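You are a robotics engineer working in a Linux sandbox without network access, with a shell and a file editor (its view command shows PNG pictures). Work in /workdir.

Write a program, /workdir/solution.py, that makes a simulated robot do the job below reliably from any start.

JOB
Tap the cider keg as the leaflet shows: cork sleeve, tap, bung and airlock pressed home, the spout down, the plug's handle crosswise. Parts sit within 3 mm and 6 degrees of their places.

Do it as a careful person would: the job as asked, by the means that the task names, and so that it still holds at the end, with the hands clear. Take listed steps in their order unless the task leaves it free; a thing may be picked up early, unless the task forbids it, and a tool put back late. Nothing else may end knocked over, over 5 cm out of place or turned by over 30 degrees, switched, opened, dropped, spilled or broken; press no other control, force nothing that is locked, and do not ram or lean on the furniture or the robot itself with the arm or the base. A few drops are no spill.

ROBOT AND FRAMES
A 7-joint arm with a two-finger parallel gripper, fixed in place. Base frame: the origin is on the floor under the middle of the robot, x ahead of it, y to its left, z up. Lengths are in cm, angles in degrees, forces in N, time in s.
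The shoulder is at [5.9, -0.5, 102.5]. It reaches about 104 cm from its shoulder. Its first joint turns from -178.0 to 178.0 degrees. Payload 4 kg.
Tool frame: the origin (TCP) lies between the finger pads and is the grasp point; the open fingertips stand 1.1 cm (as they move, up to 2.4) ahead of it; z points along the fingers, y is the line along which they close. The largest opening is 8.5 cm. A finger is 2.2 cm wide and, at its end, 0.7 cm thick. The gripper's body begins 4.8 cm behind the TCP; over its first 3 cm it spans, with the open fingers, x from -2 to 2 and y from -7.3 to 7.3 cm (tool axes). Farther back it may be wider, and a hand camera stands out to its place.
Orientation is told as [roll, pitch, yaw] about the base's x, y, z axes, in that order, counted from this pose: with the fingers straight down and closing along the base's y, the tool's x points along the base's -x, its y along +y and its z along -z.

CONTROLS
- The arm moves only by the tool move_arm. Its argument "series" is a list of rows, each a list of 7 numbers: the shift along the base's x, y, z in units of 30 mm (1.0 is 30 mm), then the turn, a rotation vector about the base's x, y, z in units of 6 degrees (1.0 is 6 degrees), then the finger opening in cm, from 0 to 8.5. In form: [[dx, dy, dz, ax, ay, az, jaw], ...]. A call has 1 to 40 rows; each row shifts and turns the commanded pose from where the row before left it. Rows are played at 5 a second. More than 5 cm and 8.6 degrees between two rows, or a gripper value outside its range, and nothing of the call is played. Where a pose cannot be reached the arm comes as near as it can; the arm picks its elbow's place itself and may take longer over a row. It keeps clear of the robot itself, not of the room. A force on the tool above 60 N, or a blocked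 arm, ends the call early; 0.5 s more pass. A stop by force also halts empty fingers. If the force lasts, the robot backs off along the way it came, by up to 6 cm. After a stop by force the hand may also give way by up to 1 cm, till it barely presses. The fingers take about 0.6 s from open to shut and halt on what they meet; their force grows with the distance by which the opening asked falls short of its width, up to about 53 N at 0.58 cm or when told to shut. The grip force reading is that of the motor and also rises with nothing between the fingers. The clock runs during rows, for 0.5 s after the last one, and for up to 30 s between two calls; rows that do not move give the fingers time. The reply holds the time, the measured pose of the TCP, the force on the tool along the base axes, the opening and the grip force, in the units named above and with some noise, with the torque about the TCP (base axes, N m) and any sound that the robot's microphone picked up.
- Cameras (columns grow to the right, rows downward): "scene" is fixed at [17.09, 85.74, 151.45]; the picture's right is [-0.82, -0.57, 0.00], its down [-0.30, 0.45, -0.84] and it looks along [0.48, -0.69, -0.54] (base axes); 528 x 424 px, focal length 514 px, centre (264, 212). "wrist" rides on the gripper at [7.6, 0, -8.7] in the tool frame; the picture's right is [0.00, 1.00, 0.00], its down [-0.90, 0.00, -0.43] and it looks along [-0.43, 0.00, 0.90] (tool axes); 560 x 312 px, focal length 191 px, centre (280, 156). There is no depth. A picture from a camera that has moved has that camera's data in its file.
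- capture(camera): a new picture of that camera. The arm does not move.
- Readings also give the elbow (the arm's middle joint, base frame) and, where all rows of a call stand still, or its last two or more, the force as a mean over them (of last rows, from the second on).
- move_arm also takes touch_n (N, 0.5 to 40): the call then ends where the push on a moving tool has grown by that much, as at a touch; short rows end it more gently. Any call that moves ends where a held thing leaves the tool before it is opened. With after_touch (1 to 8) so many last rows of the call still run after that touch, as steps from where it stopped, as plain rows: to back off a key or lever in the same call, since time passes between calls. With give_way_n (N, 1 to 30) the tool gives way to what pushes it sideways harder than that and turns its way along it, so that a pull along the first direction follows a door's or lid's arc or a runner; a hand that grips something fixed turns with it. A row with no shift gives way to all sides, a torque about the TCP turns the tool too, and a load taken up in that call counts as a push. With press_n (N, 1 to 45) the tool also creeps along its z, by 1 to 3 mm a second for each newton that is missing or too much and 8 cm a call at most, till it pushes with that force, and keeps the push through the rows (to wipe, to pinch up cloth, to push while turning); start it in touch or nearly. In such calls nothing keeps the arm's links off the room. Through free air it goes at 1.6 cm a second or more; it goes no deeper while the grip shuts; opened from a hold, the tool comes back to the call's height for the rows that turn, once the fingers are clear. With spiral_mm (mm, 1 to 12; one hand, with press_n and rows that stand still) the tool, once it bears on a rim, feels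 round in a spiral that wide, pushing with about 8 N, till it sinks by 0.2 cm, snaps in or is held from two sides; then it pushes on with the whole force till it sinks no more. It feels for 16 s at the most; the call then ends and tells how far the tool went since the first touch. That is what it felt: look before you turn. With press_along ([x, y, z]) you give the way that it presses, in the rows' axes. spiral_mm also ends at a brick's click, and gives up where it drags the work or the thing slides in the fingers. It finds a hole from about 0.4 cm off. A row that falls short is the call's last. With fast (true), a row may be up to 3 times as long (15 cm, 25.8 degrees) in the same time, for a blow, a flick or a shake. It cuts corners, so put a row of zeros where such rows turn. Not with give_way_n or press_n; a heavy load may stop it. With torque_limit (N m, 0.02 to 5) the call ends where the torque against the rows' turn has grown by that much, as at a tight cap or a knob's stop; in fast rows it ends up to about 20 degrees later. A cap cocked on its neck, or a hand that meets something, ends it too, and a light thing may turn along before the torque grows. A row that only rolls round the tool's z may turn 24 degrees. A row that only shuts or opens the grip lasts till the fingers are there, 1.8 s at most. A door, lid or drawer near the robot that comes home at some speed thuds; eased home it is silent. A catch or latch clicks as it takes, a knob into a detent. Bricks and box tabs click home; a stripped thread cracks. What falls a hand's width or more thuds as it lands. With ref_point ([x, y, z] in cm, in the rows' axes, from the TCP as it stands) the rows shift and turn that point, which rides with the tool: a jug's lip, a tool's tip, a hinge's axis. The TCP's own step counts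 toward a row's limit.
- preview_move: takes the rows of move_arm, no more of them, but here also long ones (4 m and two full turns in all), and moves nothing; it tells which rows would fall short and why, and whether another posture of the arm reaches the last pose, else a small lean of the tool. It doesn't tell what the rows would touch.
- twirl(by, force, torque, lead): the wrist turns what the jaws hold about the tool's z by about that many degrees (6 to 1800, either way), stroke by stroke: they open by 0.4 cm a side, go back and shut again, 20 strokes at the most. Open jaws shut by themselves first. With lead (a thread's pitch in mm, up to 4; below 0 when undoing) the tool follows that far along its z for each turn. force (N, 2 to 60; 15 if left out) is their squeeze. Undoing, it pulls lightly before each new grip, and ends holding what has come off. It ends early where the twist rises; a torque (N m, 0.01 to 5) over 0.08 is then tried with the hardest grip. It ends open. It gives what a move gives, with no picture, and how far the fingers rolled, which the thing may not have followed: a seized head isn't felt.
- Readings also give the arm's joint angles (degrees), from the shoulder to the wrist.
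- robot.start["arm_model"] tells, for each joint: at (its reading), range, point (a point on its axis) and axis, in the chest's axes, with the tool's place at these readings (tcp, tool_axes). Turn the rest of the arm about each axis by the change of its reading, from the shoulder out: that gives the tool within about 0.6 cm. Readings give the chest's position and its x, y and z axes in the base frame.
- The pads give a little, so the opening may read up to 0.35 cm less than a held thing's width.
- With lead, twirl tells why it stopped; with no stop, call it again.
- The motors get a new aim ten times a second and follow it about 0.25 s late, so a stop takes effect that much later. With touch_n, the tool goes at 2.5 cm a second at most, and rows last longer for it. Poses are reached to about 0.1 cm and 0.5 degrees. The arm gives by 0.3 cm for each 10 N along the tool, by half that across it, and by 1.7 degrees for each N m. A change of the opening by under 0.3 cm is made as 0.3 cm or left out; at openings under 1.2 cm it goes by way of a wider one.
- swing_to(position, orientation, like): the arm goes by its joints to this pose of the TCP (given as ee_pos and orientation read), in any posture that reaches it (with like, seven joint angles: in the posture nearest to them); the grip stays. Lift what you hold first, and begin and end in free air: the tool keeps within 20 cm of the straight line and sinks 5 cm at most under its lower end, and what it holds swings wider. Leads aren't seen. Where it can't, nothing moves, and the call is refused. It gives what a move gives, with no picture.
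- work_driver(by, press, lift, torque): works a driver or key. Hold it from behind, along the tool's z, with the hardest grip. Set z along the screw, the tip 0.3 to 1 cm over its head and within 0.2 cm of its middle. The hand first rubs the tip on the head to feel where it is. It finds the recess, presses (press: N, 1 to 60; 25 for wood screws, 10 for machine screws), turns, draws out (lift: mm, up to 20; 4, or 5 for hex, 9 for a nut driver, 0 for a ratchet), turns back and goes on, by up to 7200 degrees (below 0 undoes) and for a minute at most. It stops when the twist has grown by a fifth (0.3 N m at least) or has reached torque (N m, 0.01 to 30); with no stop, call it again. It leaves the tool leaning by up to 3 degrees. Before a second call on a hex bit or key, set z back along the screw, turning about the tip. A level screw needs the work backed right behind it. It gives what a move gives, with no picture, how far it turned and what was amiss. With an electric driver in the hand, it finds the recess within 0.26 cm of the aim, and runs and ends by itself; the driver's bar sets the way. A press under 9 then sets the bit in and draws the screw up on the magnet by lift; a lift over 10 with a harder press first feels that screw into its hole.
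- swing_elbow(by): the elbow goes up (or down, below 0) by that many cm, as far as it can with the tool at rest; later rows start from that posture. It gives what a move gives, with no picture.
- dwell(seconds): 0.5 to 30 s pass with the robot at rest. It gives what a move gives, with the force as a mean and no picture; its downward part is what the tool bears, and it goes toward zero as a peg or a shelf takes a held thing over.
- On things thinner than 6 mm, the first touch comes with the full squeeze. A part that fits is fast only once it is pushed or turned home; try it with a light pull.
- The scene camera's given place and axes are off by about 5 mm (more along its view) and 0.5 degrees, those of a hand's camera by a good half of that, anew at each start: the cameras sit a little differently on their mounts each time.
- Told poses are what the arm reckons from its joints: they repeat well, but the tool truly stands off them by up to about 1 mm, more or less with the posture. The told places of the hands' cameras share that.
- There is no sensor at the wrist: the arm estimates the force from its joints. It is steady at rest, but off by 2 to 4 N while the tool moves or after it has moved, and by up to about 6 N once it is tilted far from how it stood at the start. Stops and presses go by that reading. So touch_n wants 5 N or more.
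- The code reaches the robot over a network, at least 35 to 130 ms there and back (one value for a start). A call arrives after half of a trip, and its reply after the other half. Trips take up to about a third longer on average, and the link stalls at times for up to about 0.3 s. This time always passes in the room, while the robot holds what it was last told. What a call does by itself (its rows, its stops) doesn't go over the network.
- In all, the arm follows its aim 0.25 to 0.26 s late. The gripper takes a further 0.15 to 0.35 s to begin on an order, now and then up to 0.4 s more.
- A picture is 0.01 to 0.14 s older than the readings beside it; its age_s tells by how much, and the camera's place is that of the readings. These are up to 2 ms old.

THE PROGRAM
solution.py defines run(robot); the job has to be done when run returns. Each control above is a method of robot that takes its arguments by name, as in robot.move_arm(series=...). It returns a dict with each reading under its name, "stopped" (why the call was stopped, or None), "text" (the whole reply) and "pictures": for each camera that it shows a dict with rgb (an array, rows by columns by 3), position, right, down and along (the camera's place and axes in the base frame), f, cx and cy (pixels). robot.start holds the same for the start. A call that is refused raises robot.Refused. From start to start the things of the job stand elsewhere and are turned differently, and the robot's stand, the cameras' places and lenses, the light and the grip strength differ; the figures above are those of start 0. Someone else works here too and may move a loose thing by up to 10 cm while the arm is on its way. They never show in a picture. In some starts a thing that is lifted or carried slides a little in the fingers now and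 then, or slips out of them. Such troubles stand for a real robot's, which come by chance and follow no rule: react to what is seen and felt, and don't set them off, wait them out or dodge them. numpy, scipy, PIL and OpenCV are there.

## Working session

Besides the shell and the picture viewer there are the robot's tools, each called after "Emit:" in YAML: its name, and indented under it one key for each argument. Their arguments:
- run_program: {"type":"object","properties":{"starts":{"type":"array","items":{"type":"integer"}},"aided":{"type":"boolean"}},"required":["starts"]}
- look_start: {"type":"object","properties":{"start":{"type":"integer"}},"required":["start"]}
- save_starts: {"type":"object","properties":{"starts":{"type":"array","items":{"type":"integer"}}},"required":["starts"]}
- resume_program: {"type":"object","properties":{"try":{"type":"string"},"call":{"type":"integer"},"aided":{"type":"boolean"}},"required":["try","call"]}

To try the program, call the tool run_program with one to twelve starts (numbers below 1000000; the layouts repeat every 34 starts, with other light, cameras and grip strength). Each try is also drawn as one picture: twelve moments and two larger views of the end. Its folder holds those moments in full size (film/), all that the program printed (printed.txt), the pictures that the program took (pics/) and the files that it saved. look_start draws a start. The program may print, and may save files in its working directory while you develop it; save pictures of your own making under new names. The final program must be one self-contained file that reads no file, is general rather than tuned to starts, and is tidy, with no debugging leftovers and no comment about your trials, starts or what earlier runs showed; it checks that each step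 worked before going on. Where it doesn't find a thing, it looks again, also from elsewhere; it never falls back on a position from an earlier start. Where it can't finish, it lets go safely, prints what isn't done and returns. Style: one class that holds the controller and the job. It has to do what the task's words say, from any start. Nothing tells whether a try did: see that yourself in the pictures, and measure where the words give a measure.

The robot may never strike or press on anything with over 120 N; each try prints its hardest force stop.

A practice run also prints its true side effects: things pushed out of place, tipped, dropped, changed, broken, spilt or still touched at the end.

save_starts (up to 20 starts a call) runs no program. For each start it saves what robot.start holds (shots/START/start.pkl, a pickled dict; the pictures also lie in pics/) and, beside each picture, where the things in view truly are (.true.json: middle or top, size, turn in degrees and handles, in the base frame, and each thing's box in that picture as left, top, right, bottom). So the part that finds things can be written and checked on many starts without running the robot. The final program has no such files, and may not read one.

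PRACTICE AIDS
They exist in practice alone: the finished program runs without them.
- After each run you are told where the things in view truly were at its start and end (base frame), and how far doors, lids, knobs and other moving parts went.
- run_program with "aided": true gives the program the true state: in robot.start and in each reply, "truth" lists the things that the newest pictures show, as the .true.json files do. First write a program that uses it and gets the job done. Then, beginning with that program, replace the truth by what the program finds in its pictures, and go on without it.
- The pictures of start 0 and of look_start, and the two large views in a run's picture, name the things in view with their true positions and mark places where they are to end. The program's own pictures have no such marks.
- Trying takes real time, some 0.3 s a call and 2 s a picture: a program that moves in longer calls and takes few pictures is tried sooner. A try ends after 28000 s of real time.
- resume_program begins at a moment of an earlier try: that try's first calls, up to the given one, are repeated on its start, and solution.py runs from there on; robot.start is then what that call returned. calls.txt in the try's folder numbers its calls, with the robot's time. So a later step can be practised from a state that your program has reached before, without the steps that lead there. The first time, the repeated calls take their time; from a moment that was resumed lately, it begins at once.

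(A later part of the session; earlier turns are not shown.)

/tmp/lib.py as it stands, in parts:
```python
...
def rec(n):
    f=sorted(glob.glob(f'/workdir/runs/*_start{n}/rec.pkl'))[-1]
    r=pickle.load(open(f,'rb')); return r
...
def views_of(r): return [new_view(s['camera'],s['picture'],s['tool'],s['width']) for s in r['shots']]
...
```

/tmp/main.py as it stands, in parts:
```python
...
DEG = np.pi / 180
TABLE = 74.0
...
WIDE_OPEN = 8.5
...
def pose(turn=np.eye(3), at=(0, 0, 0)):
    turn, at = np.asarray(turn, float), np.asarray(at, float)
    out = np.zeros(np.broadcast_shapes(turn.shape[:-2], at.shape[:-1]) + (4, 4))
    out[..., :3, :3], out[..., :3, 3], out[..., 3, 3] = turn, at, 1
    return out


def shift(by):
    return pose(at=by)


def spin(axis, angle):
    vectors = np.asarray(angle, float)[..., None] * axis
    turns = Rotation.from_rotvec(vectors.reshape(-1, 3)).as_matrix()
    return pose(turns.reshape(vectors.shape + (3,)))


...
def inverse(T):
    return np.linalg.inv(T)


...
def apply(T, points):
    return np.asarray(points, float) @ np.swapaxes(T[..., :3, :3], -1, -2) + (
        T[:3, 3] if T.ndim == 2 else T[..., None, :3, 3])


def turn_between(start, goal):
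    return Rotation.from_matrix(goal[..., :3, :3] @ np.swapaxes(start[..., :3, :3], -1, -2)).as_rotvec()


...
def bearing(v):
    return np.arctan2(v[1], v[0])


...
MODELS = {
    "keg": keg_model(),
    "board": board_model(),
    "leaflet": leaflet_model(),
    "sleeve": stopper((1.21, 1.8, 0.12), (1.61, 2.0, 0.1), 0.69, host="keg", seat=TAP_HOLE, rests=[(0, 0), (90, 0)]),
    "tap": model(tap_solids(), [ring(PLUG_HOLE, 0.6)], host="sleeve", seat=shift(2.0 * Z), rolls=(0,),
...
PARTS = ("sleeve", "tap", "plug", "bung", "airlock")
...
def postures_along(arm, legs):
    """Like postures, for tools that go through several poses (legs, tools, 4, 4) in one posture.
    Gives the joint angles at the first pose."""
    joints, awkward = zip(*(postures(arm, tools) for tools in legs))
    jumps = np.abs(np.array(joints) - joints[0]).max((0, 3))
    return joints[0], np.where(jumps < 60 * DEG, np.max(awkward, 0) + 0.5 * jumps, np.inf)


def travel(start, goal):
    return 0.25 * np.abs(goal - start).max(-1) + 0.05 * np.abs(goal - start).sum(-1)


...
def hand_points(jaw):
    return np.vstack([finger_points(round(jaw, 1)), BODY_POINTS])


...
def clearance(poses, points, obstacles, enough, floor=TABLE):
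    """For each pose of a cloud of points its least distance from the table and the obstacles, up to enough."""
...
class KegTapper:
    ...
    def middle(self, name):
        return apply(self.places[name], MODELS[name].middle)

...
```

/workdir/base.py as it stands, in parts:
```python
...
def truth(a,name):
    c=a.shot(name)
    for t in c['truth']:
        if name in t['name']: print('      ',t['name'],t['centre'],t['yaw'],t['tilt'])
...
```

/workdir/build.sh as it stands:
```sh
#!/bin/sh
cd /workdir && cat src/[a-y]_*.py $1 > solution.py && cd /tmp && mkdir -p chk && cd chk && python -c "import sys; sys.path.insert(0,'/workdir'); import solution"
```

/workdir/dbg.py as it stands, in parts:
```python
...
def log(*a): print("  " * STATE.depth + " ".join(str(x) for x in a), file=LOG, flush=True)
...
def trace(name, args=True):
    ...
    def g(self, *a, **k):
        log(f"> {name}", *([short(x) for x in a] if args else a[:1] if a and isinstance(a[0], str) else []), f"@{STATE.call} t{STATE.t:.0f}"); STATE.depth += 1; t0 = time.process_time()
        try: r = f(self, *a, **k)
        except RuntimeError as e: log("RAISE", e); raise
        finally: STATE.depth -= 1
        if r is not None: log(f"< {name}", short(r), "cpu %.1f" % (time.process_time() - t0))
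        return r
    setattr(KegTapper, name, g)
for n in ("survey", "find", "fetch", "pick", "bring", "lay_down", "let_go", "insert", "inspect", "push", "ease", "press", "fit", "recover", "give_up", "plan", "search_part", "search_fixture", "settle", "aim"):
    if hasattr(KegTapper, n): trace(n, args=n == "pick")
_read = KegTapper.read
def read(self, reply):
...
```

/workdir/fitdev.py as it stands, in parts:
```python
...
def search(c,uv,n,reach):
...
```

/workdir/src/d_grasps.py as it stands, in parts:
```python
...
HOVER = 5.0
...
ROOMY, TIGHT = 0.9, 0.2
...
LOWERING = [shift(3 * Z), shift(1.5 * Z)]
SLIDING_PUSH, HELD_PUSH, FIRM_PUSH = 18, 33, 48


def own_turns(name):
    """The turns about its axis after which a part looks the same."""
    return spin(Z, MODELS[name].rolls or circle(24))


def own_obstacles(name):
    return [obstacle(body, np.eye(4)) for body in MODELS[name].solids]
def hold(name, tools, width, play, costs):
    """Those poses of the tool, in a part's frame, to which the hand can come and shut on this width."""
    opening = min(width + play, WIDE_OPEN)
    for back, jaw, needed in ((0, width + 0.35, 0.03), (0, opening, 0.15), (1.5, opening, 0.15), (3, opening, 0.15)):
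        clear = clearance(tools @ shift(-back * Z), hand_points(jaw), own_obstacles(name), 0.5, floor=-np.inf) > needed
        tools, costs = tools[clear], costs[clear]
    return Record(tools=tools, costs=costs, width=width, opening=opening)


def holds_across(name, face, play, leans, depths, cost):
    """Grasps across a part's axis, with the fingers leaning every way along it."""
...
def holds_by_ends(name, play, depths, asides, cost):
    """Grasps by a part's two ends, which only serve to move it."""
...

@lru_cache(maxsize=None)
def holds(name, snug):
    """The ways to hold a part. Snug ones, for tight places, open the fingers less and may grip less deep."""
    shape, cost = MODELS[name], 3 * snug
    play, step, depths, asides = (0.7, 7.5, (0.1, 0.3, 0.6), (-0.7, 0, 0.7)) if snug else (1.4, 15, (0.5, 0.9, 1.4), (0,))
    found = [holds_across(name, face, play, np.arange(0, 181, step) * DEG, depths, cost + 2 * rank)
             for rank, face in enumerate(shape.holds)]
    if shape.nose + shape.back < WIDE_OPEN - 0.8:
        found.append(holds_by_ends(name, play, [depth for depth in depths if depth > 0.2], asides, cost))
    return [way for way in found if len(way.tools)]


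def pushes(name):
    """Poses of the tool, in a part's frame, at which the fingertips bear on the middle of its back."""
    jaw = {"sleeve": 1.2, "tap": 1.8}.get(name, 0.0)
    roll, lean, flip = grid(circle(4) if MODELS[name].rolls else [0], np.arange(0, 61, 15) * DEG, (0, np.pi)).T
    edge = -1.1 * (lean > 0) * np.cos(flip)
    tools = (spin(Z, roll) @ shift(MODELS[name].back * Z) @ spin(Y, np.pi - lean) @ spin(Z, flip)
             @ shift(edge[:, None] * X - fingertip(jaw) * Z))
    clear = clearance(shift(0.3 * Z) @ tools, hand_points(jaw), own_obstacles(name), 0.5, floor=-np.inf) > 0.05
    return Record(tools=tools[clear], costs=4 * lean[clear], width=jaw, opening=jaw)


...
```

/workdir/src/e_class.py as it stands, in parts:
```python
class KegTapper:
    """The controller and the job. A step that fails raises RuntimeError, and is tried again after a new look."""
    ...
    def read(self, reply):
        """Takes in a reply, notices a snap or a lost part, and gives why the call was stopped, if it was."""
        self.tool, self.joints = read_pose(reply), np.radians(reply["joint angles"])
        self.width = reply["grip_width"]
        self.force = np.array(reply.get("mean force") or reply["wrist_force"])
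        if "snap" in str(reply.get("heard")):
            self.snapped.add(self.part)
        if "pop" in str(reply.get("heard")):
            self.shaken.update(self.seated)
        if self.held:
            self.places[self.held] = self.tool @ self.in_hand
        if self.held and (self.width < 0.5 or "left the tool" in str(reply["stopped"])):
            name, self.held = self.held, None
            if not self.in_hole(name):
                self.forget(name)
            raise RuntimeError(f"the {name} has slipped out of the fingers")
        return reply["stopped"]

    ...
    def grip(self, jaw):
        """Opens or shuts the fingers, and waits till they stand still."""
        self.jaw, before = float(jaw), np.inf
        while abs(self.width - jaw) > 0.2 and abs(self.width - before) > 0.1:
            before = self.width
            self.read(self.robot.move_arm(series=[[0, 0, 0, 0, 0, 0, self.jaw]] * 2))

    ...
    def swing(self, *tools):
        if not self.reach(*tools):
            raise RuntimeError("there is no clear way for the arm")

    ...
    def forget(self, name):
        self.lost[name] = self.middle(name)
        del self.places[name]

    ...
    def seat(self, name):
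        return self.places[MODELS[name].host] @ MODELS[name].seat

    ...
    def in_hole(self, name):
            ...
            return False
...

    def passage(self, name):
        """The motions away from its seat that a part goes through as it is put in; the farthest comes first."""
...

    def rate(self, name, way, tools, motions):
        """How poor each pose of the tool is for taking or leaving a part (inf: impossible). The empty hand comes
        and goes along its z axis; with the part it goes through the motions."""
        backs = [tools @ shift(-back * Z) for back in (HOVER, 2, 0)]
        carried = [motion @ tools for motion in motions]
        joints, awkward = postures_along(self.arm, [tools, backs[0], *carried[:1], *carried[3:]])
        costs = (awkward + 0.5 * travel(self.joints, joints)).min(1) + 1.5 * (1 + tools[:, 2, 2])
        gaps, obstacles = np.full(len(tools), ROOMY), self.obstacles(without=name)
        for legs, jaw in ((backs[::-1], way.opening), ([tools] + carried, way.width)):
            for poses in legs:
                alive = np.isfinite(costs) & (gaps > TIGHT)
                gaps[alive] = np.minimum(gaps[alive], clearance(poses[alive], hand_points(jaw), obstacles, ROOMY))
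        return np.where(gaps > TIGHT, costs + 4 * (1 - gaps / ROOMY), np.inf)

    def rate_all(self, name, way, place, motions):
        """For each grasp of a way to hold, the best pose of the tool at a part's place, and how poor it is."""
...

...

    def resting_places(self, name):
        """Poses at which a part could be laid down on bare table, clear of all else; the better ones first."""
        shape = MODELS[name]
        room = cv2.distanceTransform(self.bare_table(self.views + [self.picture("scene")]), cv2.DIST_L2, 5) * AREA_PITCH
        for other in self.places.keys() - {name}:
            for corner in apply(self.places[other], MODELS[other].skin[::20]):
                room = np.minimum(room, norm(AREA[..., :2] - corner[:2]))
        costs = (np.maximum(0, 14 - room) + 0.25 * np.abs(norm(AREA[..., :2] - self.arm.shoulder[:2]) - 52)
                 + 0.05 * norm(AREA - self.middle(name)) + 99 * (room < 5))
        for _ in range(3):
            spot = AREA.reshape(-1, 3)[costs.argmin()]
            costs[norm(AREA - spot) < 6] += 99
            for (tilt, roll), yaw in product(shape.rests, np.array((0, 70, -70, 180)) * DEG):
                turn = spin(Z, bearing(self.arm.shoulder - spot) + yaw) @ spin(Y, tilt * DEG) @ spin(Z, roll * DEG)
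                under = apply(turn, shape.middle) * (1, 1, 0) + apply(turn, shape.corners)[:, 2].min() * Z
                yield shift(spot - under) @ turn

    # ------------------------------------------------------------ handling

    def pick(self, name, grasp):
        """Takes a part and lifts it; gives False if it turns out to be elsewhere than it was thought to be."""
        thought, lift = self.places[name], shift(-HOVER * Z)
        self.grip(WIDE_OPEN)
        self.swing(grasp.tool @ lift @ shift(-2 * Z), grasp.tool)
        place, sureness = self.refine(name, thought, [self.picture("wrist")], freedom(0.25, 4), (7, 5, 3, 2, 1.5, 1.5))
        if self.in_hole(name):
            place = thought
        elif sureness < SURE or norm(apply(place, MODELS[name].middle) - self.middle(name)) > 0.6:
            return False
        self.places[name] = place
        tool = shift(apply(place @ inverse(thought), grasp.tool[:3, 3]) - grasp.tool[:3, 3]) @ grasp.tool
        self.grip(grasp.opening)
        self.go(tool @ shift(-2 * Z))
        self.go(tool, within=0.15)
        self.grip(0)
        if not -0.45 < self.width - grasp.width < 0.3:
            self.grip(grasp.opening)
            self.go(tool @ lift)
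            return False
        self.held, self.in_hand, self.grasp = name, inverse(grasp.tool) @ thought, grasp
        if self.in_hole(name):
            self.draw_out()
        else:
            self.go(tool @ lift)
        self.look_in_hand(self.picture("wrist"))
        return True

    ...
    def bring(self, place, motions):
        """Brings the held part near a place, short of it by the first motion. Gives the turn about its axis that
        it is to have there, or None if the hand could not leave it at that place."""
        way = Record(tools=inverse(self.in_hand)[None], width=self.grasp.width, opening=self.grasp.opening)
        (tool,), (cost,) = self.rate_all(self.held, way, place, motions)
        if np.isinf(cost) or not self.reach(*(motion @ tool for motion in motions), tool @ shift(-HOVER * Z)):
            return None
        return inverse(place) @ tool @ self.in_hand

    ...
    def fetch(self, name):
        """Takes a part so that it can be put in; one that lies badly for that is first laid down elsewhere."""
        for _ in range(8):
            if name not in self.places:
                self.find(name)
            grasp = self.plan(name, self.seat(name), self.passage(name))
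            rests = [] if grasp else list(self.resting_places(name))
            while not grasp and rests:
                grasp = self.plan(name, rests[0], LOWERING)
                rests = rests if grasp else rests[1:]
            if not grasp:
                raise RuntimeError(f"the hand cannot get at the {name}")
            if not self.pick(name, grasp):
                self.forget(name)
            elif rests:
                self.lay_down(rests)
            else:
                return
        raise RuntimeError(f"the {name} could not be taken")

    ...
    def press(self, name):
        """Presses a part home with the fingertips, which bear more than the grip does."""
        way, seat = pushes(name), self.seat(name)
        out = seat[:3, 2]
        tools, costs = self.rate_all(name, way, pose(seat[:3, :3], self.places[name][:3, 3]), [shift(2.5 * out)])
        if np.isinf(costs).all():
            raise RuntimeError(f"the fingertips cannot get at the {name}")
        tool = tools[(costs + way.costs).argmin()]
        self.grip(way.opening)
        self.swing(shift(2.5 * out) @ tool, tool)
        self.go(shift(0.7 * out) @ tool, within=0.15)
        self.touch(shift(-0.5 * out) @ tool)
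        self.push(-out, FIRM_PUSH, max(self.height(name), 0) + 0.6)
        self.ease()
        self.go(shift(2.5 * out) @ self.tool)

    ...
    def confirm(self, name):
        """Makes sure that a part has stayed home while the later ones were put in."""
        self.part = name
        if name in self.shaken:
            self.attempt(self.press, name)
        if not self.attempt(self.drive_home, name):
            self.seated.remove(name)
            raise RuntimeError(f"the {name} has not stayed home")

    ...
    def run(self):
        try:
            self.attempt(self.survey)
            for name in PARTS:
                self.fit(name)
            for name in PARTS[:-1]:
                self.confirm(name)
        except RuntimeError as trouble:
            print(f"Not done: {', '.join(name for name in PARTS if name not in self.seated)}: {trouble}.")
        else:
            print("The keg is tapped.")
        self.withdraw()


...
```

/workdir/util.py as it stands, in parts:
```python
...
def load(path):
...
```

```bash
cd /workdir && rm -rf src_v2 && cp -r src src_v2 && python - <<'EOF'
import re
p='src/d_grasps.py'; s=open(p).read()
s=s.replace('''SLIDING_PUSH, HELD_PUSH, FIRM_PUSH = 18, 33, 48
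''','''SLIDING_PUSH, HELD_PUSH, FIRM_PUSH = 18, 33, 48
EASY = 9


def grasp_table(tools, width, opening, costs):
    """Grasps: the tool's pose in the part's frame, the width gripped, the opening before and after, and a cost."""
    fields = [("tool", float, (4, 4)), ("width", float), ("opening", float), ("cost", float)]
    return np.array([(tool, width, opening, cost) for tool, cost in zip(tools, costs)], fields).view(np.recarray)
''')
s=s.replace("    return Record(tools=tools, costs=costs, width=width, opening=opening)\n","    return grasp_table(tools, width, opening, costs)\n")
a=s.index("@lru_cache(maxsize=None)\ndef holds(name, snug)"); b=s.index("def pushes")
s=s[:a]+'''@lru_cache(maxsize=None)
def holds(name):
    """The ways to hold a part. Snug ones, for tight places, open the fingers less and may grip less deep."""
    shape, found = MODELS[name], []
    for cost, play, step, depths, asides in ((0, 1.4, 15, (0.5, 0.9, 1.4), (0,)),
                                             (3, 0.7, 7.5, (0.1, 0.3, 0.6), (-0.7, 0, 0.7))):
        found += [holds_across(name, face, play, np.arange(0, 181, step) * DEG, depths, cost + 2 * rank)
                  for rank, face in enumerate(shape.holds)]
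        if shape.nose + shape.back < WIDE_OPEN - 0.8:
            found.append(holds_by_ends(name, play, [depth for depth in depths if depth > 0.2], asides, cost))
    return np.concatenate(found).view(np.recarray)


'''+s[b:]
s=s.replace("    return Record(tools=tools[clear], costs=4 * lean[clear], width=jaw, opening=jaw)","    return grasp_table(tools[clear], jaw, jaw, 4 * lean[clear])")
open(p,'w').write(s)

p='src/e_class.py'; s=open(p).read()
a=s.index("    def rate(self"); b=s.index("    def resting_places")
s=s[:a]+'''    def rate_poses(self, name, tools, width, opening, motions):
        """How poor each pose of the tool is for taking or leaving a part (inf: impossible). The empty hand comes
        and goes along its z axis; with the part it goes through the motions."""
        backs = [tools @ shift(-back * Z) for back in (0, 2, HOVER)]
        carried = [motion @ tools for motion in motions]
        gaps, obstacles = np.full(len(tools), ROOMY), self.obstacles(without=name)
        for legs, jaw in ((backs, opening), ([tools] + carried, width)):
            for poses in legs:
                free = gaps > TIGHT
                gaps[free] = np.minimum(gaps[free], clearance(poses[free], hand_points(jaw), obstacles, ROOMY))
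        free, costs = gaps > TIGHT, np.full(len(tools), np.inf)
        joints, awkward = postures_along(self.arm, np.array([tools, backs[-1], *carried[:1], *carried[3:]])[:, free])
        costs[free] = (awkward + 0.5 * travel(self.joints, joints)).min(1)
        return costs + 1.5 * (1 + tools[:, 2, 2]) + 4 * (1 - gaps / ROOMY)

    def rate(self, name, grasps, place, motions):
        """For each grasp the best pose of the tool at a part's place, and how poor it is."""
        tools = place @ own_turns(name)[:, None] @ grasps.tool
        costs = np.zeros(tools.shape[:2])
        for width, opening in set(zip(grasps.width, grasps.opening)):
            alike = (grasps.width == width) & (grasps.opening == opening)
            poses = tools[:, alike].reshape(-1, 4, 4)
            costs[:, alike] = self.rate_poses(name, poses, width, opening, motions).reshape(len(tools), -1)
        return tools[costs.argmin(0), np.arange(len(grasps))], costs.min(0)

    def plan(self, name):
        """Chooses how to take a part. Gives the grasp, the tool's pose for it and, if the part lies badly for
        going straight in, the places where it had better be laid down and taken anew."""
        grasps, way_in = holds(name), self.passage(name)
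        tools, taking = self.rate(name, grasps, self.places[name], way_in[:2] if self.in_hole(name) else [])
        putting = self.rate(name, grasps, self.seat(name), way_in)[1]
        useful = np.isfinite(np.minimum(taking, putting))
        grasps, tools, taking, putting = grasps[useful], tools[useful], taking[useful], putting[useful]
        if np.isinf(taking).all():
            raise RuntimeError(f"the hand cannot get at the {name}")
        costs = grasps.cost + taking + putting
        cost, best, rests = costs.min(), costs.argmin(), []
        places = list(self.resting_places(name)) if cost > EASY + 3 else []
        for place in places:
            laying = grasps.cost + self.rate(name, grasps, place, LOWERING)[1]
            first, second = (laying + taking).min(), min((laying + putting).min(), 50)
            if max(first, second) + 3 < cost:
                cost, best, rests = max(first, second) + 3, (laying + taking).argmin(), [place] + places
            if cost < EASY + 3:
                break
        if np.isinf(cost):
            raise RuntimeError(f"the {name} can neither be put in nor laid down")
        return grasps[best], tools[best], rests

'''+s[b:]
s=s.replace('''            for (tilt, roll), yaw in product(shape.rests, np.array((0, 70, -70, 180)) * DEG):
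                turn = spin(Z, bearing(self.arm.shoulder - spot) + yaw) @ spin(Y, tilt * DEG) @ spin(Z, roll * DEG)
                under = apply(turn, shape.middle) * (1, 1, 0) + apply(turn, shape.corners)[:, 2].min() * Z
                yield shift(spot - under) @ turn
''','''            for tilt, roll in np.radians(shape.rests):
                for yaw in np.radians((0, 70, -70, 180) if tilt or shape.rolls else (0,)):
                    turn = spin(Z, bearing(self.arm.shoulder - spot) + yaw) @ spin(Y, tilt) @ spin(Z, roll)
                    under = apply(turn, shape.middle) * (1, 1, 0) + apply(turn, shape.corners)[:, 2].min() * Z
                    yield shift(spot - under) @ turn
''')
s=s.replace('''    def pick(self, name, grasp):''','''    def pick(self, name, grasp, planned):''')
s=s.replace("self.swing(grasp.tool @ lift @ shift(-2 * Z), grasp.tool)","self.swing(planned @ lift @ shift(-2 * Z), planned)")
s=s.replace("tool = shift(apply(place @ inverse(thought), grasp.tool[:3, 3]) - grasp.tool[:3, 3]) @ grasp.tool","tool = shift(apply(place @ inverse(thought), planned[:3, 3]) - planned[:3, 3]) @ planned")
s=s.replace("name, inverse(grasp.tool) @ thought, grasp","name, inverse(planned) @ thought, grasp")
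s=s.replace('''        way = Record(tools=inverse(self.in_hand)[None], width=self.grasp.width, opening=self.grasp.opening)
        (tool,), (cost,) = self.rate_all(self.held, way, place, motions)
''','''        grasps = grasp_table([inverse(self.in_hand)], self.grasp.width, self.grasp.opening, [0])
        (tool,), (cost,) = self.rate(self.held, grasps, place, motions)
''')
a=s.index("            grasp = self.plan(name, self.seat(name), self.passage(name))"); b=s.index("                self.forget(name)\n            elif rests")
s=s[:a]+'''            grasp, tool, rests = self.plan(name)
            if not self.pick(name, grasp, tool):
'''+s[b:]
s=s.replace('''        way, seat = pushes(name), self.seat(name)
        out = seat[:3, 2]
        tools, costs = self.rate_all(name, way, pose(seat[:3, :3], self.places[name][:3, 3]), [shift(2.5 * out)])
''','''        grasps, seat = pushes(name), self.seat(name)
        out = seat[:3, 2]
        tools, costs = self.rate(name, grasps, pose(seat[:3, :3], self.places[name][:3, 3]), [shift(2.5 * out)])
''')
s=s.replace('''        tool = tools[(costs + way.costs).argmin()]
        self.grip(way.opening)
''','''        tool = tools[(costs + grasps.cost).argmin()]
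        self.grip(grasps.opening[0])
''')
open(p,'w').write(s)
EOF
cat > /tmp/t_plan.py <<'EOF'
from lib import *
from multiprocessing import Pool
CAL=pickle.load(open('/tmp/cal.pkl','rb')); P=pickle.load(open('/tmp/parts.pkl','rb'))
def setup(n):
    r=rec(n); k=KegTapper(Record(start=r['start'])); V=views_of(r); k.places=dict(P[n]); k.mounts=CAL[n][1]; k.views=V[2:6]+V[:1]; k.picture=lambda c: V[0]
    return k
def total(k,name,g,tool,goal,motions):
    G=grasp_table([g.tool],g.width,g.opening,[g.cost])
    return g.cost+k.rate(name,G,k.places[name],[])[1][0]+k.rate(name,G,goal,motions)[1][0]
def one(n):
    if P[n] is None: return f"{n} no data"
    k=setup(n); out=[]; t0=time.time()
    for name in PARTS:
        if name not in k.places: out.append(name+" MISSING"); k.places[name]=k.seat(name); k.seated.append(name); continue
        o=name[:3]
        for _ in range(4):
            try: g,tool,rests=k.plan(name)
            except RuntimeError as e: o+=' NONE!!! '+str(e)[:22]; break
            c=total(k,name,g,tool,*((rests[0],LOWERING) if rests else (k.seat(name),k.passage(name))))
            o+=f" {c:.1f} w{g.width:.1f}{'s' if g.opening-g.width<.8 else ''} l{np.degrees(np.arccos(-tool[2,2])):.0f}"
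            if not rests: break
            k.places[name]=rests[0]; o+=' =>%.0f'%np.degrees(np.arccos(rests[0][2,2]))
        out.append(o)
        k.places[name]=k.seat(name); k.seated.append(name)
    return f"{n%34:2d} {time.time()-t0:.0f}s "+' | '.join(out)
if __name__=='__main__':
    with Pool(2) as p:
        for o in p.imap(one,[int(a)+34 for a in sys.argv[1:]] or range(34,68)): print(o,flush=True)
EOF
cd /tmp && OMP_NUM_THREADS=1 timeout 570 python t_plan.py
```

```text
 0 41s sle 6.3 w3.2 l15 | tap 2.9 w2.6 l15 | plu 2.7 w4.0 l15 | bun 4.3 w4.0 l1 | air 3.2 w3.3 l3
 1 42s sle 6.5 w3.2 l15 | tap 3.9 w2.6 l0 | plu NONE!!! the hand cannot get at | bun 4.3 w4.0 l2 | air 2.3 w3.3 l14
 2 38s sle 6.4 w3.2 l14 | tap 2.8 w2.6 l15 | plu 1.6 w4.0 l3 | bun 4.5 w4.0 l3 | air 4.6 w3.3 l16
 3 36s sle 7.4 w3.2 l16 | tap 3.7 w2.6 l0 | plu 2.0 w4.0 l1 | bun 4.6 w4.0 l1 | air 5.9 w3.3 l19
 4 38s sle 6.2 w3.2 l15 | tap 2.6 w2.6 l15 | plu 1.5 w4.0 l1 | bun 4.3 w4.0 l1 | air 2.6 w3.3 l14
 5 38s sle 6.9 w3.2 l15 | tap 2.1 w2.6 l15 | plu 1.5 w4.0 l1 | bun 8.0 w4.0 l30 | air 9.1 w3.3s l24
 6 42s sle 6.1 w3.2 l12 | tap 3.1 w2.6 l15 | plu 1.7 w4.0 l17 | bun 4.3 w4.0 l3 | air 5.2 w3.3 l5
 7 50s sle 6.7 w3.2 l14 | tap 3.9 w2.6 l2 | plu 10.9 w1.1s l27 =>90 17.4 w1.1s l45 =>0 1.7 w4.0 l0 | bun 4.3 w4.0 l1 | air 2.6 w3.3 l5
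 8 32s sle 7.6 w3.2 l15 | tap 5.1 w2.6 l0 | plu 2.0 w4.0 l0 | bun 4.3 w4.0 l1 | air 2.9 w3.3 l7
 9 36s sle 6.4 w3.2 l15 | tap 3.1 w2.6 l0 | plu 1.7 w4.0 l0 | bun 4.3 w4.0 l0 | air 2.3 w3.3 l13
10 38s sle 7.8 w3.2 l16 | tap 3.0 w2.6 l15 | plu 2.0 w4.0 l16 | bun 7.0 w4.0 l30 | air 3.4 w3.3 l16
11 49s sle 7.0 w3.2 l15 | tap 4.2 w2.6 l0 | plu 1.8 w4.0 l1 | bun 4.4 w4.0 l2 | air 10.3 w7.4s l3 =>90 2.4 w3.3 l15
12 29s sle 6.5 w3.2 l14 | tap 3.0 w2.6 l0 | plu 1.5 w4.0 l1 | bun 4.4 w4.0 l1 | air 2.8 w3.3 l14
13 30s sle 6.8 w3.2 l15 | tap 3.4 w2.6 l1 | plu 2.2 w4.0 l15 | bun 4.3 w4.0 l1 | air 2.8 w3.3 l5
14 35s sle 7.1 w3.2 l15 | tap 3.1 w2.6 l15 | plu 1.6 w4.0 l14 | bun 6.0 w4.0 l15 | air 2.8 w3.3 l6
15 29s sle 6.5 w3.2 l15 | tap 2.8 w2.6 l15 | plu 1.9 w4.0 l18 | bun 4.3 w4.0 l1 | air 2.1 w3.3 l14
16 33s sle 6.5 w3.2 l15 | tap 2.3 w2.6 l15 | plu 3.1 w1.1 l16 =>nan 1.4 w4.0 lnan | bun 4.4 w4.0 l1 | air 4.2 w3.3 l17
17 20s sle 6.5 w3.2 l15 | tap 3.1 w2.6 l2 | plu 1.6 w4.0 l2 | bun 4.3 w4.0 l2 | airlock MISSING
18 33s sle 6.7 w3.2 l15 | tap 2.9 w2.6 l15 | plu 3.4 w1.1 l30 =>0 1.7 w4.0 l15 | bun 4.3 w4.0 l1 | air 6.0 w3.3 l9
53 no data
20 29s sle 7.7 w3.2 l16 | tap 3.2 w2.6 l15 | plu 1.7 w4.0 l1 | bun 5.7 w4.0 l16 | air 3.2 w3.3 l6
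21 29s sle 7.5 w3.2 l16 | tap 3.5 w2.6 l0 | plu 1.9 w4.0 l0 | bun 4.6 w4.0 l0 | air 3.0 w3.3 l8
22 28s sle 7.4 w3.2 l15 | tap 5.2 w2.6 l2 | plu 2.0 w4.0 l1 | bun 4.2 w4.0 l1 | air 9.7 w3.3s l24
23 36s sle 7.8 w3.2 l16 | tap 5.0 w2.6 l1 | plu 2.0 w4.0 l0 | bun 1.8 w4.0 l14 =>90 8.9 w4.0 l30 | air 2.6 w3.3 l3
24 34s sle 7.7 w3.2 l17 | tap 2.9 w2.6 l15 | plu 2.7 w4.0 l60 =>0 1.8 w4.0 l15 | bun 4.3 w4.0 l2 | air 3.1 w3.3 l7
25 36s sle 6.2 w3.2 l13 | tap 2.7 w2.6 l15 | plu 2.1 w4.0 l15 | bun 5.6 w4.0 l15 | air 2.4 w3.3 l14
26 31s sle 6.9 w3.2 l15 | tap 3.1 w2.6 l1 | plu 1.7 w4.0 l1 | bun 4.6 w4.0 l2 | air 4.0 w3.3 l14
27 37s sle 8.6 w3.2 l16 | tap 2.9 w2.6 l15 | plu 2.1 w4.0 l1 | bun 5.6 w4.0 l16 | air 2.8 w3.3 l6
28 44s sle 6.5 w3.2 l14 | tap 4.2 w2.6 l15 | plu 2.3 w4.0 l14 | bun 3.6 w4.0 l35 =>90 8.4 w4.0 l30 | air 3.0 w3.3 l7
29 38s sle 6.1 w3.2 l13 | tap 2.2 w2.6 l15 | plu 1.4 w4.0 l1 | bun 5.6 w4.0 l14 | air 11.7 w3.3s l17
30 32s sle 6.7 w3.2 l14 | tap 3.6 w2.6 l0 | plu 1.7 w4.0 l1 | bun 4.6 w4.0 l1 | air 3.0 w3.3 l4
31 31s sle 6.8 w3.2 l15 | tap 3.2 w2.6 l0 | plu 2.3 w4.0 l14 | bun 4.3 w4.0 l1 | air 2.3 w3.3 l13
32 30s sle 7.3 w3.2 l17 | tap 4.8 w2.6 l1 | plu 2.0 w4.0 l3 | bun 4.3 w4.0 l5 | air 2.8 w3.3 l6/tmp/t_plan.py:22: RuntimeWarning: invalid value encountered in arccos
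  k.places[name]=rests[0]; o+=' =>%.0f'%np.degrees(np.arccos(rests[0][2,2]))
/tmp/t_plan.py:20: RuntimeWarning: invalid value encountered in arccos
  o+=f" {c:.1f} w{g.width:.1f}{'s' if g.opening-g.width<.8 else ''} l{np.degrees(np.arccos(-tool[2,2])):.0f}"
```

```bash
cd /workdir && python - <<'EOF'
p='src/e_class.py'; s=open(p).read()
old="                gaps[free] = np.minimum(gaps[free], clearance(poses[free], hand_points(jaw), obstacles, ROOMY))\n"
assert old in s
s=s.replace(old,"                found = clearance(poses[free], hand_points(jaw), obstacles, ROOMY, floor=TABLE - TIGHT)\n                gaps[free] = np.minimum(gaps[free], found)\n")
open(p,'w').write(s)
EOF
sed -i 's/np.arccos(rests\[0\]\[2,2\])/np.arccos(np.clip(rests[0][2,2],-1,1))/; s/np.arccos(-tool\[2,2\])/np.arccos(np.clip(-tool[2,2],-1,1))/' /tmp/t_plan.py
cd /tmp && OMP_NUM_THREADS=1 timeout 570 python t_plan.py 1 7 23 24
```

```text
 1 39s sle 6.5 w3.2 l15 | tap 3.9 w2.6 l0 | plu NONE!!! the hand cannot get at | bun 4.3 w4.0 l2 | air 2.3 w3.3 l14
 7 54s sle 6.7 w3.2 l14 | tap 3.9 w2.6 l2 | plu 10.0 w1.1s l27 =>90 12.8 w1.1s l47 =>0 1.8 w4.0 l0 | bun 4.3 w4.0 l1 | air 2.2 w3.3 l17
23 36s sle 7.8 w3.2 l16 | tap 5.0 w2.6 l1 | plu 2.0 w4.0 l0 | bun 1.6 w4.0 l14 =>90 8.1 w4.0 l60 | air 2.2 w3.3 l14
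24 35s sle 7.7 w3.2 l17 | tap 2.9 w2.6 l15 | plu 2.7 w4.0 l60 =>0 1.8 w4.0 l15 | bun 4.3 w4.0 l2 | air 2.7 w3.3 l7
```

```bash
cd /tmp && cat > t_l1.py <<'EOF'
from t_plan import *
k=setup(35); name='plug'
for p in PARTS[:2]: k.places[p]=k.seat(p); k.seated.append(p)
G=holds(name); tools=(k.places[name]@own_turns(name)[:,None]@G.tool); ob=k.obstacles(without=name)
print(mt(k.places[name]), k.places[name][:3,:3], apply(inverse(k.places['board']),k.middle(name)), apply(inverse(k.places['keg']),k.middle(name)))
rows=[]
for t in range(2):
  for i,g in enumerate(G):
    T=tools[t,i]
    if T[2,2]>-.5: continue
    P_=np.array([T@shift(-b*Z) for b in (0,2,5)])
    go=min(clearance(P_,hand_points(g.opening),ob,1,floor=-9).min(),clearance(T[None],hand_points(g.width),ob,1,floor=-9).min())
    gt=min(clearance(P_,hand_points(g.opening),[],1).min(),clearance(T[None],hand_points(g.width),[],1).min())
    ik=np.isfinite(postures_along(k.arm,P_[[0,2]][:,None])[1]).any()
    rows.append((min(go,gt+.2),go,gt,ik,g.width,g.opening,np.degrees(np.arccos(-T[2,2])),*apply(inverse(T),(0,0,1.6))))
rows.sort(key=lambda r:-r[0])
for r in rows[:14]: print(np.array(r,float))
EOF
OMP_NUM_THREADS=1 python t_l1.py; ls /workdir/runs/*start35/ /workdir/runs/*start1/ | head -30
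```

```text
[41.63 23.92 75.02 94.96 -3.5   7.59] [[ 0.99 -0.12  0.05]
 [ 0.04 -0.09 -1.  ]
 [ 0.12  0.99 -0.09]] [  6.01 -14.83   1.01] [-7.87 10.92  1.01]
[  0.19   0.43  -0.01   1.     3.95   4.65  25.95   9.84 -51.28  72.02]
[  0.19   0.43  -0.01   1.     3.95   4.65  25.95   9.84 -51.28  72.02]
[  0.15   0.28  -0.05   1.     3.95   4.65  25.95  10.23 -51.28  71.79]
[  0.15   0.28  -0.05   1.     3.95   4.65  25.95  10.23 -51.28  71.79]
[  0.07   0.35  -0.13   1.     3.95   4.65  33.21  18.87 -51.28  70.14]
[  0.07   0.35  -0.13   1.     3.95   4.65  33.21  18.87 -51.28  70.14]
[  0.05   0.52  -0.15   1.     3.95   4.65  25.95   9.45 -51.28  72.04]
[  0.05   0.52  -0.15   1.     3.95   4.65  25.95   9.45 -51.28  72.04]
[  0.04   0.22  -0.16   1.     3.95   4.65  33.21  19.23 -51.28  69.86]
[  0.04   0.22  -0.16   1.     3.95   4.65  33.21  19.23 -51.28  69.86]
[  0.03   0.11  -0.17   0.     5.1    5.8   37.39  77.12 -28.    32.79]
[  0.03   0.11  -0.17   0.     5.1    5.8   37.39  77.12 -28.    32.79]
[  0.01   0.35  -0.19   1.     3.95   4.65  25.95   9.84 -51.28  71.82]
[  0.01   0.35  -0.19   1.     3.95   4.65  25.95   9.84 -51.28  71.82]
/workdir/runs/002_start1/:
pics

/workdir/runs/009_start35/:
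calls.txt
film
film.png
pics
printed.txt
rec.pkl
solution.py

/workdir/runs/010_start35/:
calls.txt
film
film.png
pics
printed.txt
rec.pkl
solution.py

/workdir/runs/014_start35/:
all.pkl
calls.txt
film
film.png
log.txt
pics
printed.txt
solution.py
```

```bash
cd /workdir && sed -i 's/floor=TABLE - TIGHT)/floor=TABLE - 0.3)/' src/e_class.py && cd /tmp && OMP_NUM_THREADS=1 timeout 570 python t_plan.py 1 29; cd /workdir; grep -n "def confirm" -B22 -A40 src/e_class.py | head -5
```

```text
 1 48s sle 6.5 w3.2 l15 | tap 3.9 w2.6 l0 | plu 11.1 w4.0s l26 =>95 5.8 w4.0 l20 =>0 1.7 w4.0 l0 | bun 4.3 w4.0 l2 | air 2.3 w3.3 l14
29 45s sle 6.1 w3.2 l13 | tap 2.2 w2.6 l15 | plu 1.4 w4.0 l1 | bun 5.6 w4.0 l14 | air 11.7 w3.3s l17
645-    def attempt(self, step, *arguments):
646-        """Does a step. After a failure it starts afresh, unless only the part has got lost, and tries again."""
647-        trouble = None
648-        for tries in range(8):
649-            try:
```

```bash
cd /workdir && python - <<'EOF'
p='src/e_class.py'; s=open(p).read()
s=s.replace('"""Makes sure that a part has stayed home while the later ones were put in."""','"""Makes sure that a part, and with it the one that it sits in, has stayed home."""')
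s=s.replace("            for name in PARTS[:-1]:\n                self.confirm(name)",'            for name in ("airlock", "tap", "plug"):\n                self.confirm(name)')
open(p,'w').write(s)
p='dbg.py'; s=open(p).read()
a=s.index('for n in ("survey"'); b=s.index('_read = KegTapper.read')
s=s[:a]+'''_fe = fit_edges
SUP = []
def fit_edges(*a):
    r = _fe(*a); SUP.append(r[2]); return r
_sr = KegTapper.sits_right
def sr(self, name):
    r = _sr(self, name); seat = self.seat(name); t = STATE.truth.get(name)
    log("sits", name, r, "off", apply(inverse(seat), self.places[name][:3, 3]), "ang", np.degrees(seat[:3,:3].T @ turn_between(seat, self.places[name])), "sup %.2f" % max(s[name] for s in SUP[-3:]), "err", t and self.middle(name) - t["centre"])
    return r
KegTapper.sits_right = sr
_plan = KegTapper.plan
def plan(self, name):
    t0 = time.process_time(); g, tool, rests = _plan(self, name)
    log("plan", name, "w%.1f o%.1f c%.1f" % (g.width, g.opening, g.cost), "z", tool[:3, 2], "rests", len(rests), rests and rests[0][:3, 2], "cpu %.0f" % (time.process_time() - t0))
    return g, tool, rests
KegTapper.plan = plan
for n in ("survey", "find", "fetch", "pick", "bring", "lay_down", "let_go", "enter", "twist_in", "put_in", "push", "ease", "press", "fit", "drive_home", "draw_out", "back_off", "start_afresh", "confirm", "withdraw", "search_part", "search_fixture"):
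    trace(n, args=False)
'''+s[b:]
open(p,'w').write(s)
EOF
cat > /tmp/brief.py <<'EOF'
import sys,re,glob
V='-v' in sys.argv
num=lambda pat,t:[float(x) for x in re.search(pat+r' \[(.*?)\]',t).group(1).split()]
for f in sorted(glob.glob('/workdir/runs/'+sys.argv[1]+'/log.txt')):
    print('\n=====',f.split('/')[-2],end=''); L=open(f).read().split('\n')
    P=lambda *a:print('\n  ',*a,end='')
    for i,l in enumerate(L):
        t=l.strip(); nx=L[i+1].strip() if i+1<len(L) else ''
        if t.startswith(('> fit','> confirm')): print('\n'+t[2:],end='')
        elif t.startswith('plan'): print(' |',t.split(' ',2)[2].replace('rests 0 []','').split('cpu')[0],end='')
        elif t.startswith(('RAISE','refusal','> find','> lay_down','> press','< pick False','Traceback','> start_afresh','> draw_out')): P(t[:150])
        elif t.startswith('in hand') and (max(map(abs,num('turn',t)))>4 or max(map(abs,num('shift',t)))>.35): P(t.replace('None ',''))
        elif t.startswith('sits'): P(t)
        elif t.startswith('#') and ((V and nx.startswith('> push')) or nx.startswith('> ease') and V or re.search(r'thud|click|crack|pop|left the|blocked'+('|snap' if V else ''),t)): P(' ',re.sub(r'\[[^\]]*\] w','w',t,count=1)[:130])
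        elif t.startswith('< search_part') and float(re.search(r', (\S+)\) cpu',t).group(1))<.62: P(L[i-1].strip()[2:],t[13:45],t.split(',')[-1])
    print('\nend',[l.strip() for l in L if l.strip().startswith('> withdraw')])
EOF
./build.sh dbg.py
```

```text
(no output)
```

Emit:
run_program:
  starts: [0,1,41,42]
  aided: true

```text
start 0: the program ran to its end; ended at 607 s after 332 calls; force stops 0; side effects: none; picture: runs/026_start0/film.png
truly, at the start (base frame, cm): tap plug middle [67.9, 18.7, 76.5], turned 30.0 degrees; cork sleeve middle [51.5, 25.6, 76.4], turned -90.0 degrees; wooden tap middle [52.3, 15.6, 78.1], turned -90.0 degrees; wooden bung middle [58.7, 37.9, 75.7], turned -142.0 degrees; white airlock middle [66.3, 11.9, 75.6], turned -178.0 degrees
truly, at the end (base frame, cm): tap plug middle [52.9, -2.0, 85.5], turned -90.0 degrees; cork sleeve middle [58.9, -2.0, 84.0], turned -90.0 degrees; wooden tap middle [53.9, -2.0, 83.5], turned -90.0 degrees; wooden bung middle [69.4, -2.0, 95.9], turned 180.0 degrees; white airlock middle [69.3, -2.0, 99.3], turned -125.0 degrees
The keg is tapped.

start 1: the program ran to its end; ended at 1127 s after 685 calls; force stops 0; side effects: none; picture: runs/026_start1/film.png
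truly, at the start (base frame, cm): tap plug middle [41.5, 23.9, 75.0], turned 2.0 degrees; cork sleeve middle [35.3, 45.4, 76.4], turned -96.0 degrees; wooden tap middle [35.1, 35.4, 78.1], turned -96.0 degrees; wooden bung middle [51.3, 44.9, 75.7], turned 152.0 degrees; white airlock middle [33.9, 54.1, 75.6], turned 172.0 degrees
truly, at the end (base frame, cm): tap plug middle [33.0, 13.0, 85.5], turned -89.0 degrees; cork sleeve middle [38.9, 13.0, 84.0], turned -90.0 degrees; wooden tap middle [33.9, 13.0, 83.5], turned -90.0 degrees; wooden bung middle [49.4, 13.0, 95.9], turned 180.0 degrees; white airlock middle [49.4, 13.0, 99.3], turned -136.0 degrees
The keg is tapped.

start 41: the program ran to its end; ended at 950 s after 629 calls; force stops 0; side effects: none; picture: runs/026_start41/film.png
truly, at the start (base frame, cm): tap plug middle [44.1, 26.5, 75.5], turned 88.0 degrees; cork sleeve middle [35.9, 46.9, 76.4], turned -96.0 degrees; wooden tap middle [35.6, 36.8, 78.1], turned -96.0 degrees; wooden bung middle [50.0, 35.6, 75.7], turned 14.0 degrees; white airlock middle [28.8, 48.4, 75.8], turned -165.0 degrees; fittings board middle [37.5, 40.7, 75.7], turned -96.0 degrees
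truly, at the end (base frame, cm): tap plug middle [32.9, 12.9, 85.5], turned 91.0 degrees; cork sleeve middle [38.9, 13.0, 84.0], turned -90.0 degrees; wooden tap middle [33.9, 13.0, 83.5], turned -90.0 degrees; wooden bung middle [49.4, 13.0, 95.9], turned 0.0 degrees; white airlock middle [49.4, 12.9, 99.3], turned -81.0 degrees; fittings board middle [37.6, 41.0, 75.7], turned -95.0 degrees
The keg is tapped.

start 42: the program ran to its end; ended at 747 s after 428 calls; force stops 0; side effects: none; picture: runs/026_start42/film.png
truly, at the start (base frame, cm): tap plug middle [26.8, 36.4, 76.5], turned 94.0 degrees; cork sleeve middle [36.5, 38.2, 76.4], turned -88.0 degrees; wooden tap middle [37.6, 28.2, 78.1], turned -88.0 degrees; wooden bung middle [35.6, 43.9, 75.7], turned 140.0 degrees; white airlock middle [53.1, 32.1, 75.6], turned 30.0 degrees
truly, at the end (base frame, cm): tap plug middle [32.9, 8.0, 85.5], turned -89.0 degrees; cork sleeve middle [38.9, 8.0, 84.0], turned 90.0 degrees; wooden tap middle [33.9, 8.0, 83.5], turned -90.0 degrees; wooden bung middle [49.4, 8.0, 95.9], turned 180.0 degrees; white airlock middle [49.4, 8.1, 99.3], turned -107.0 degrees
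The keg is tapped.
```

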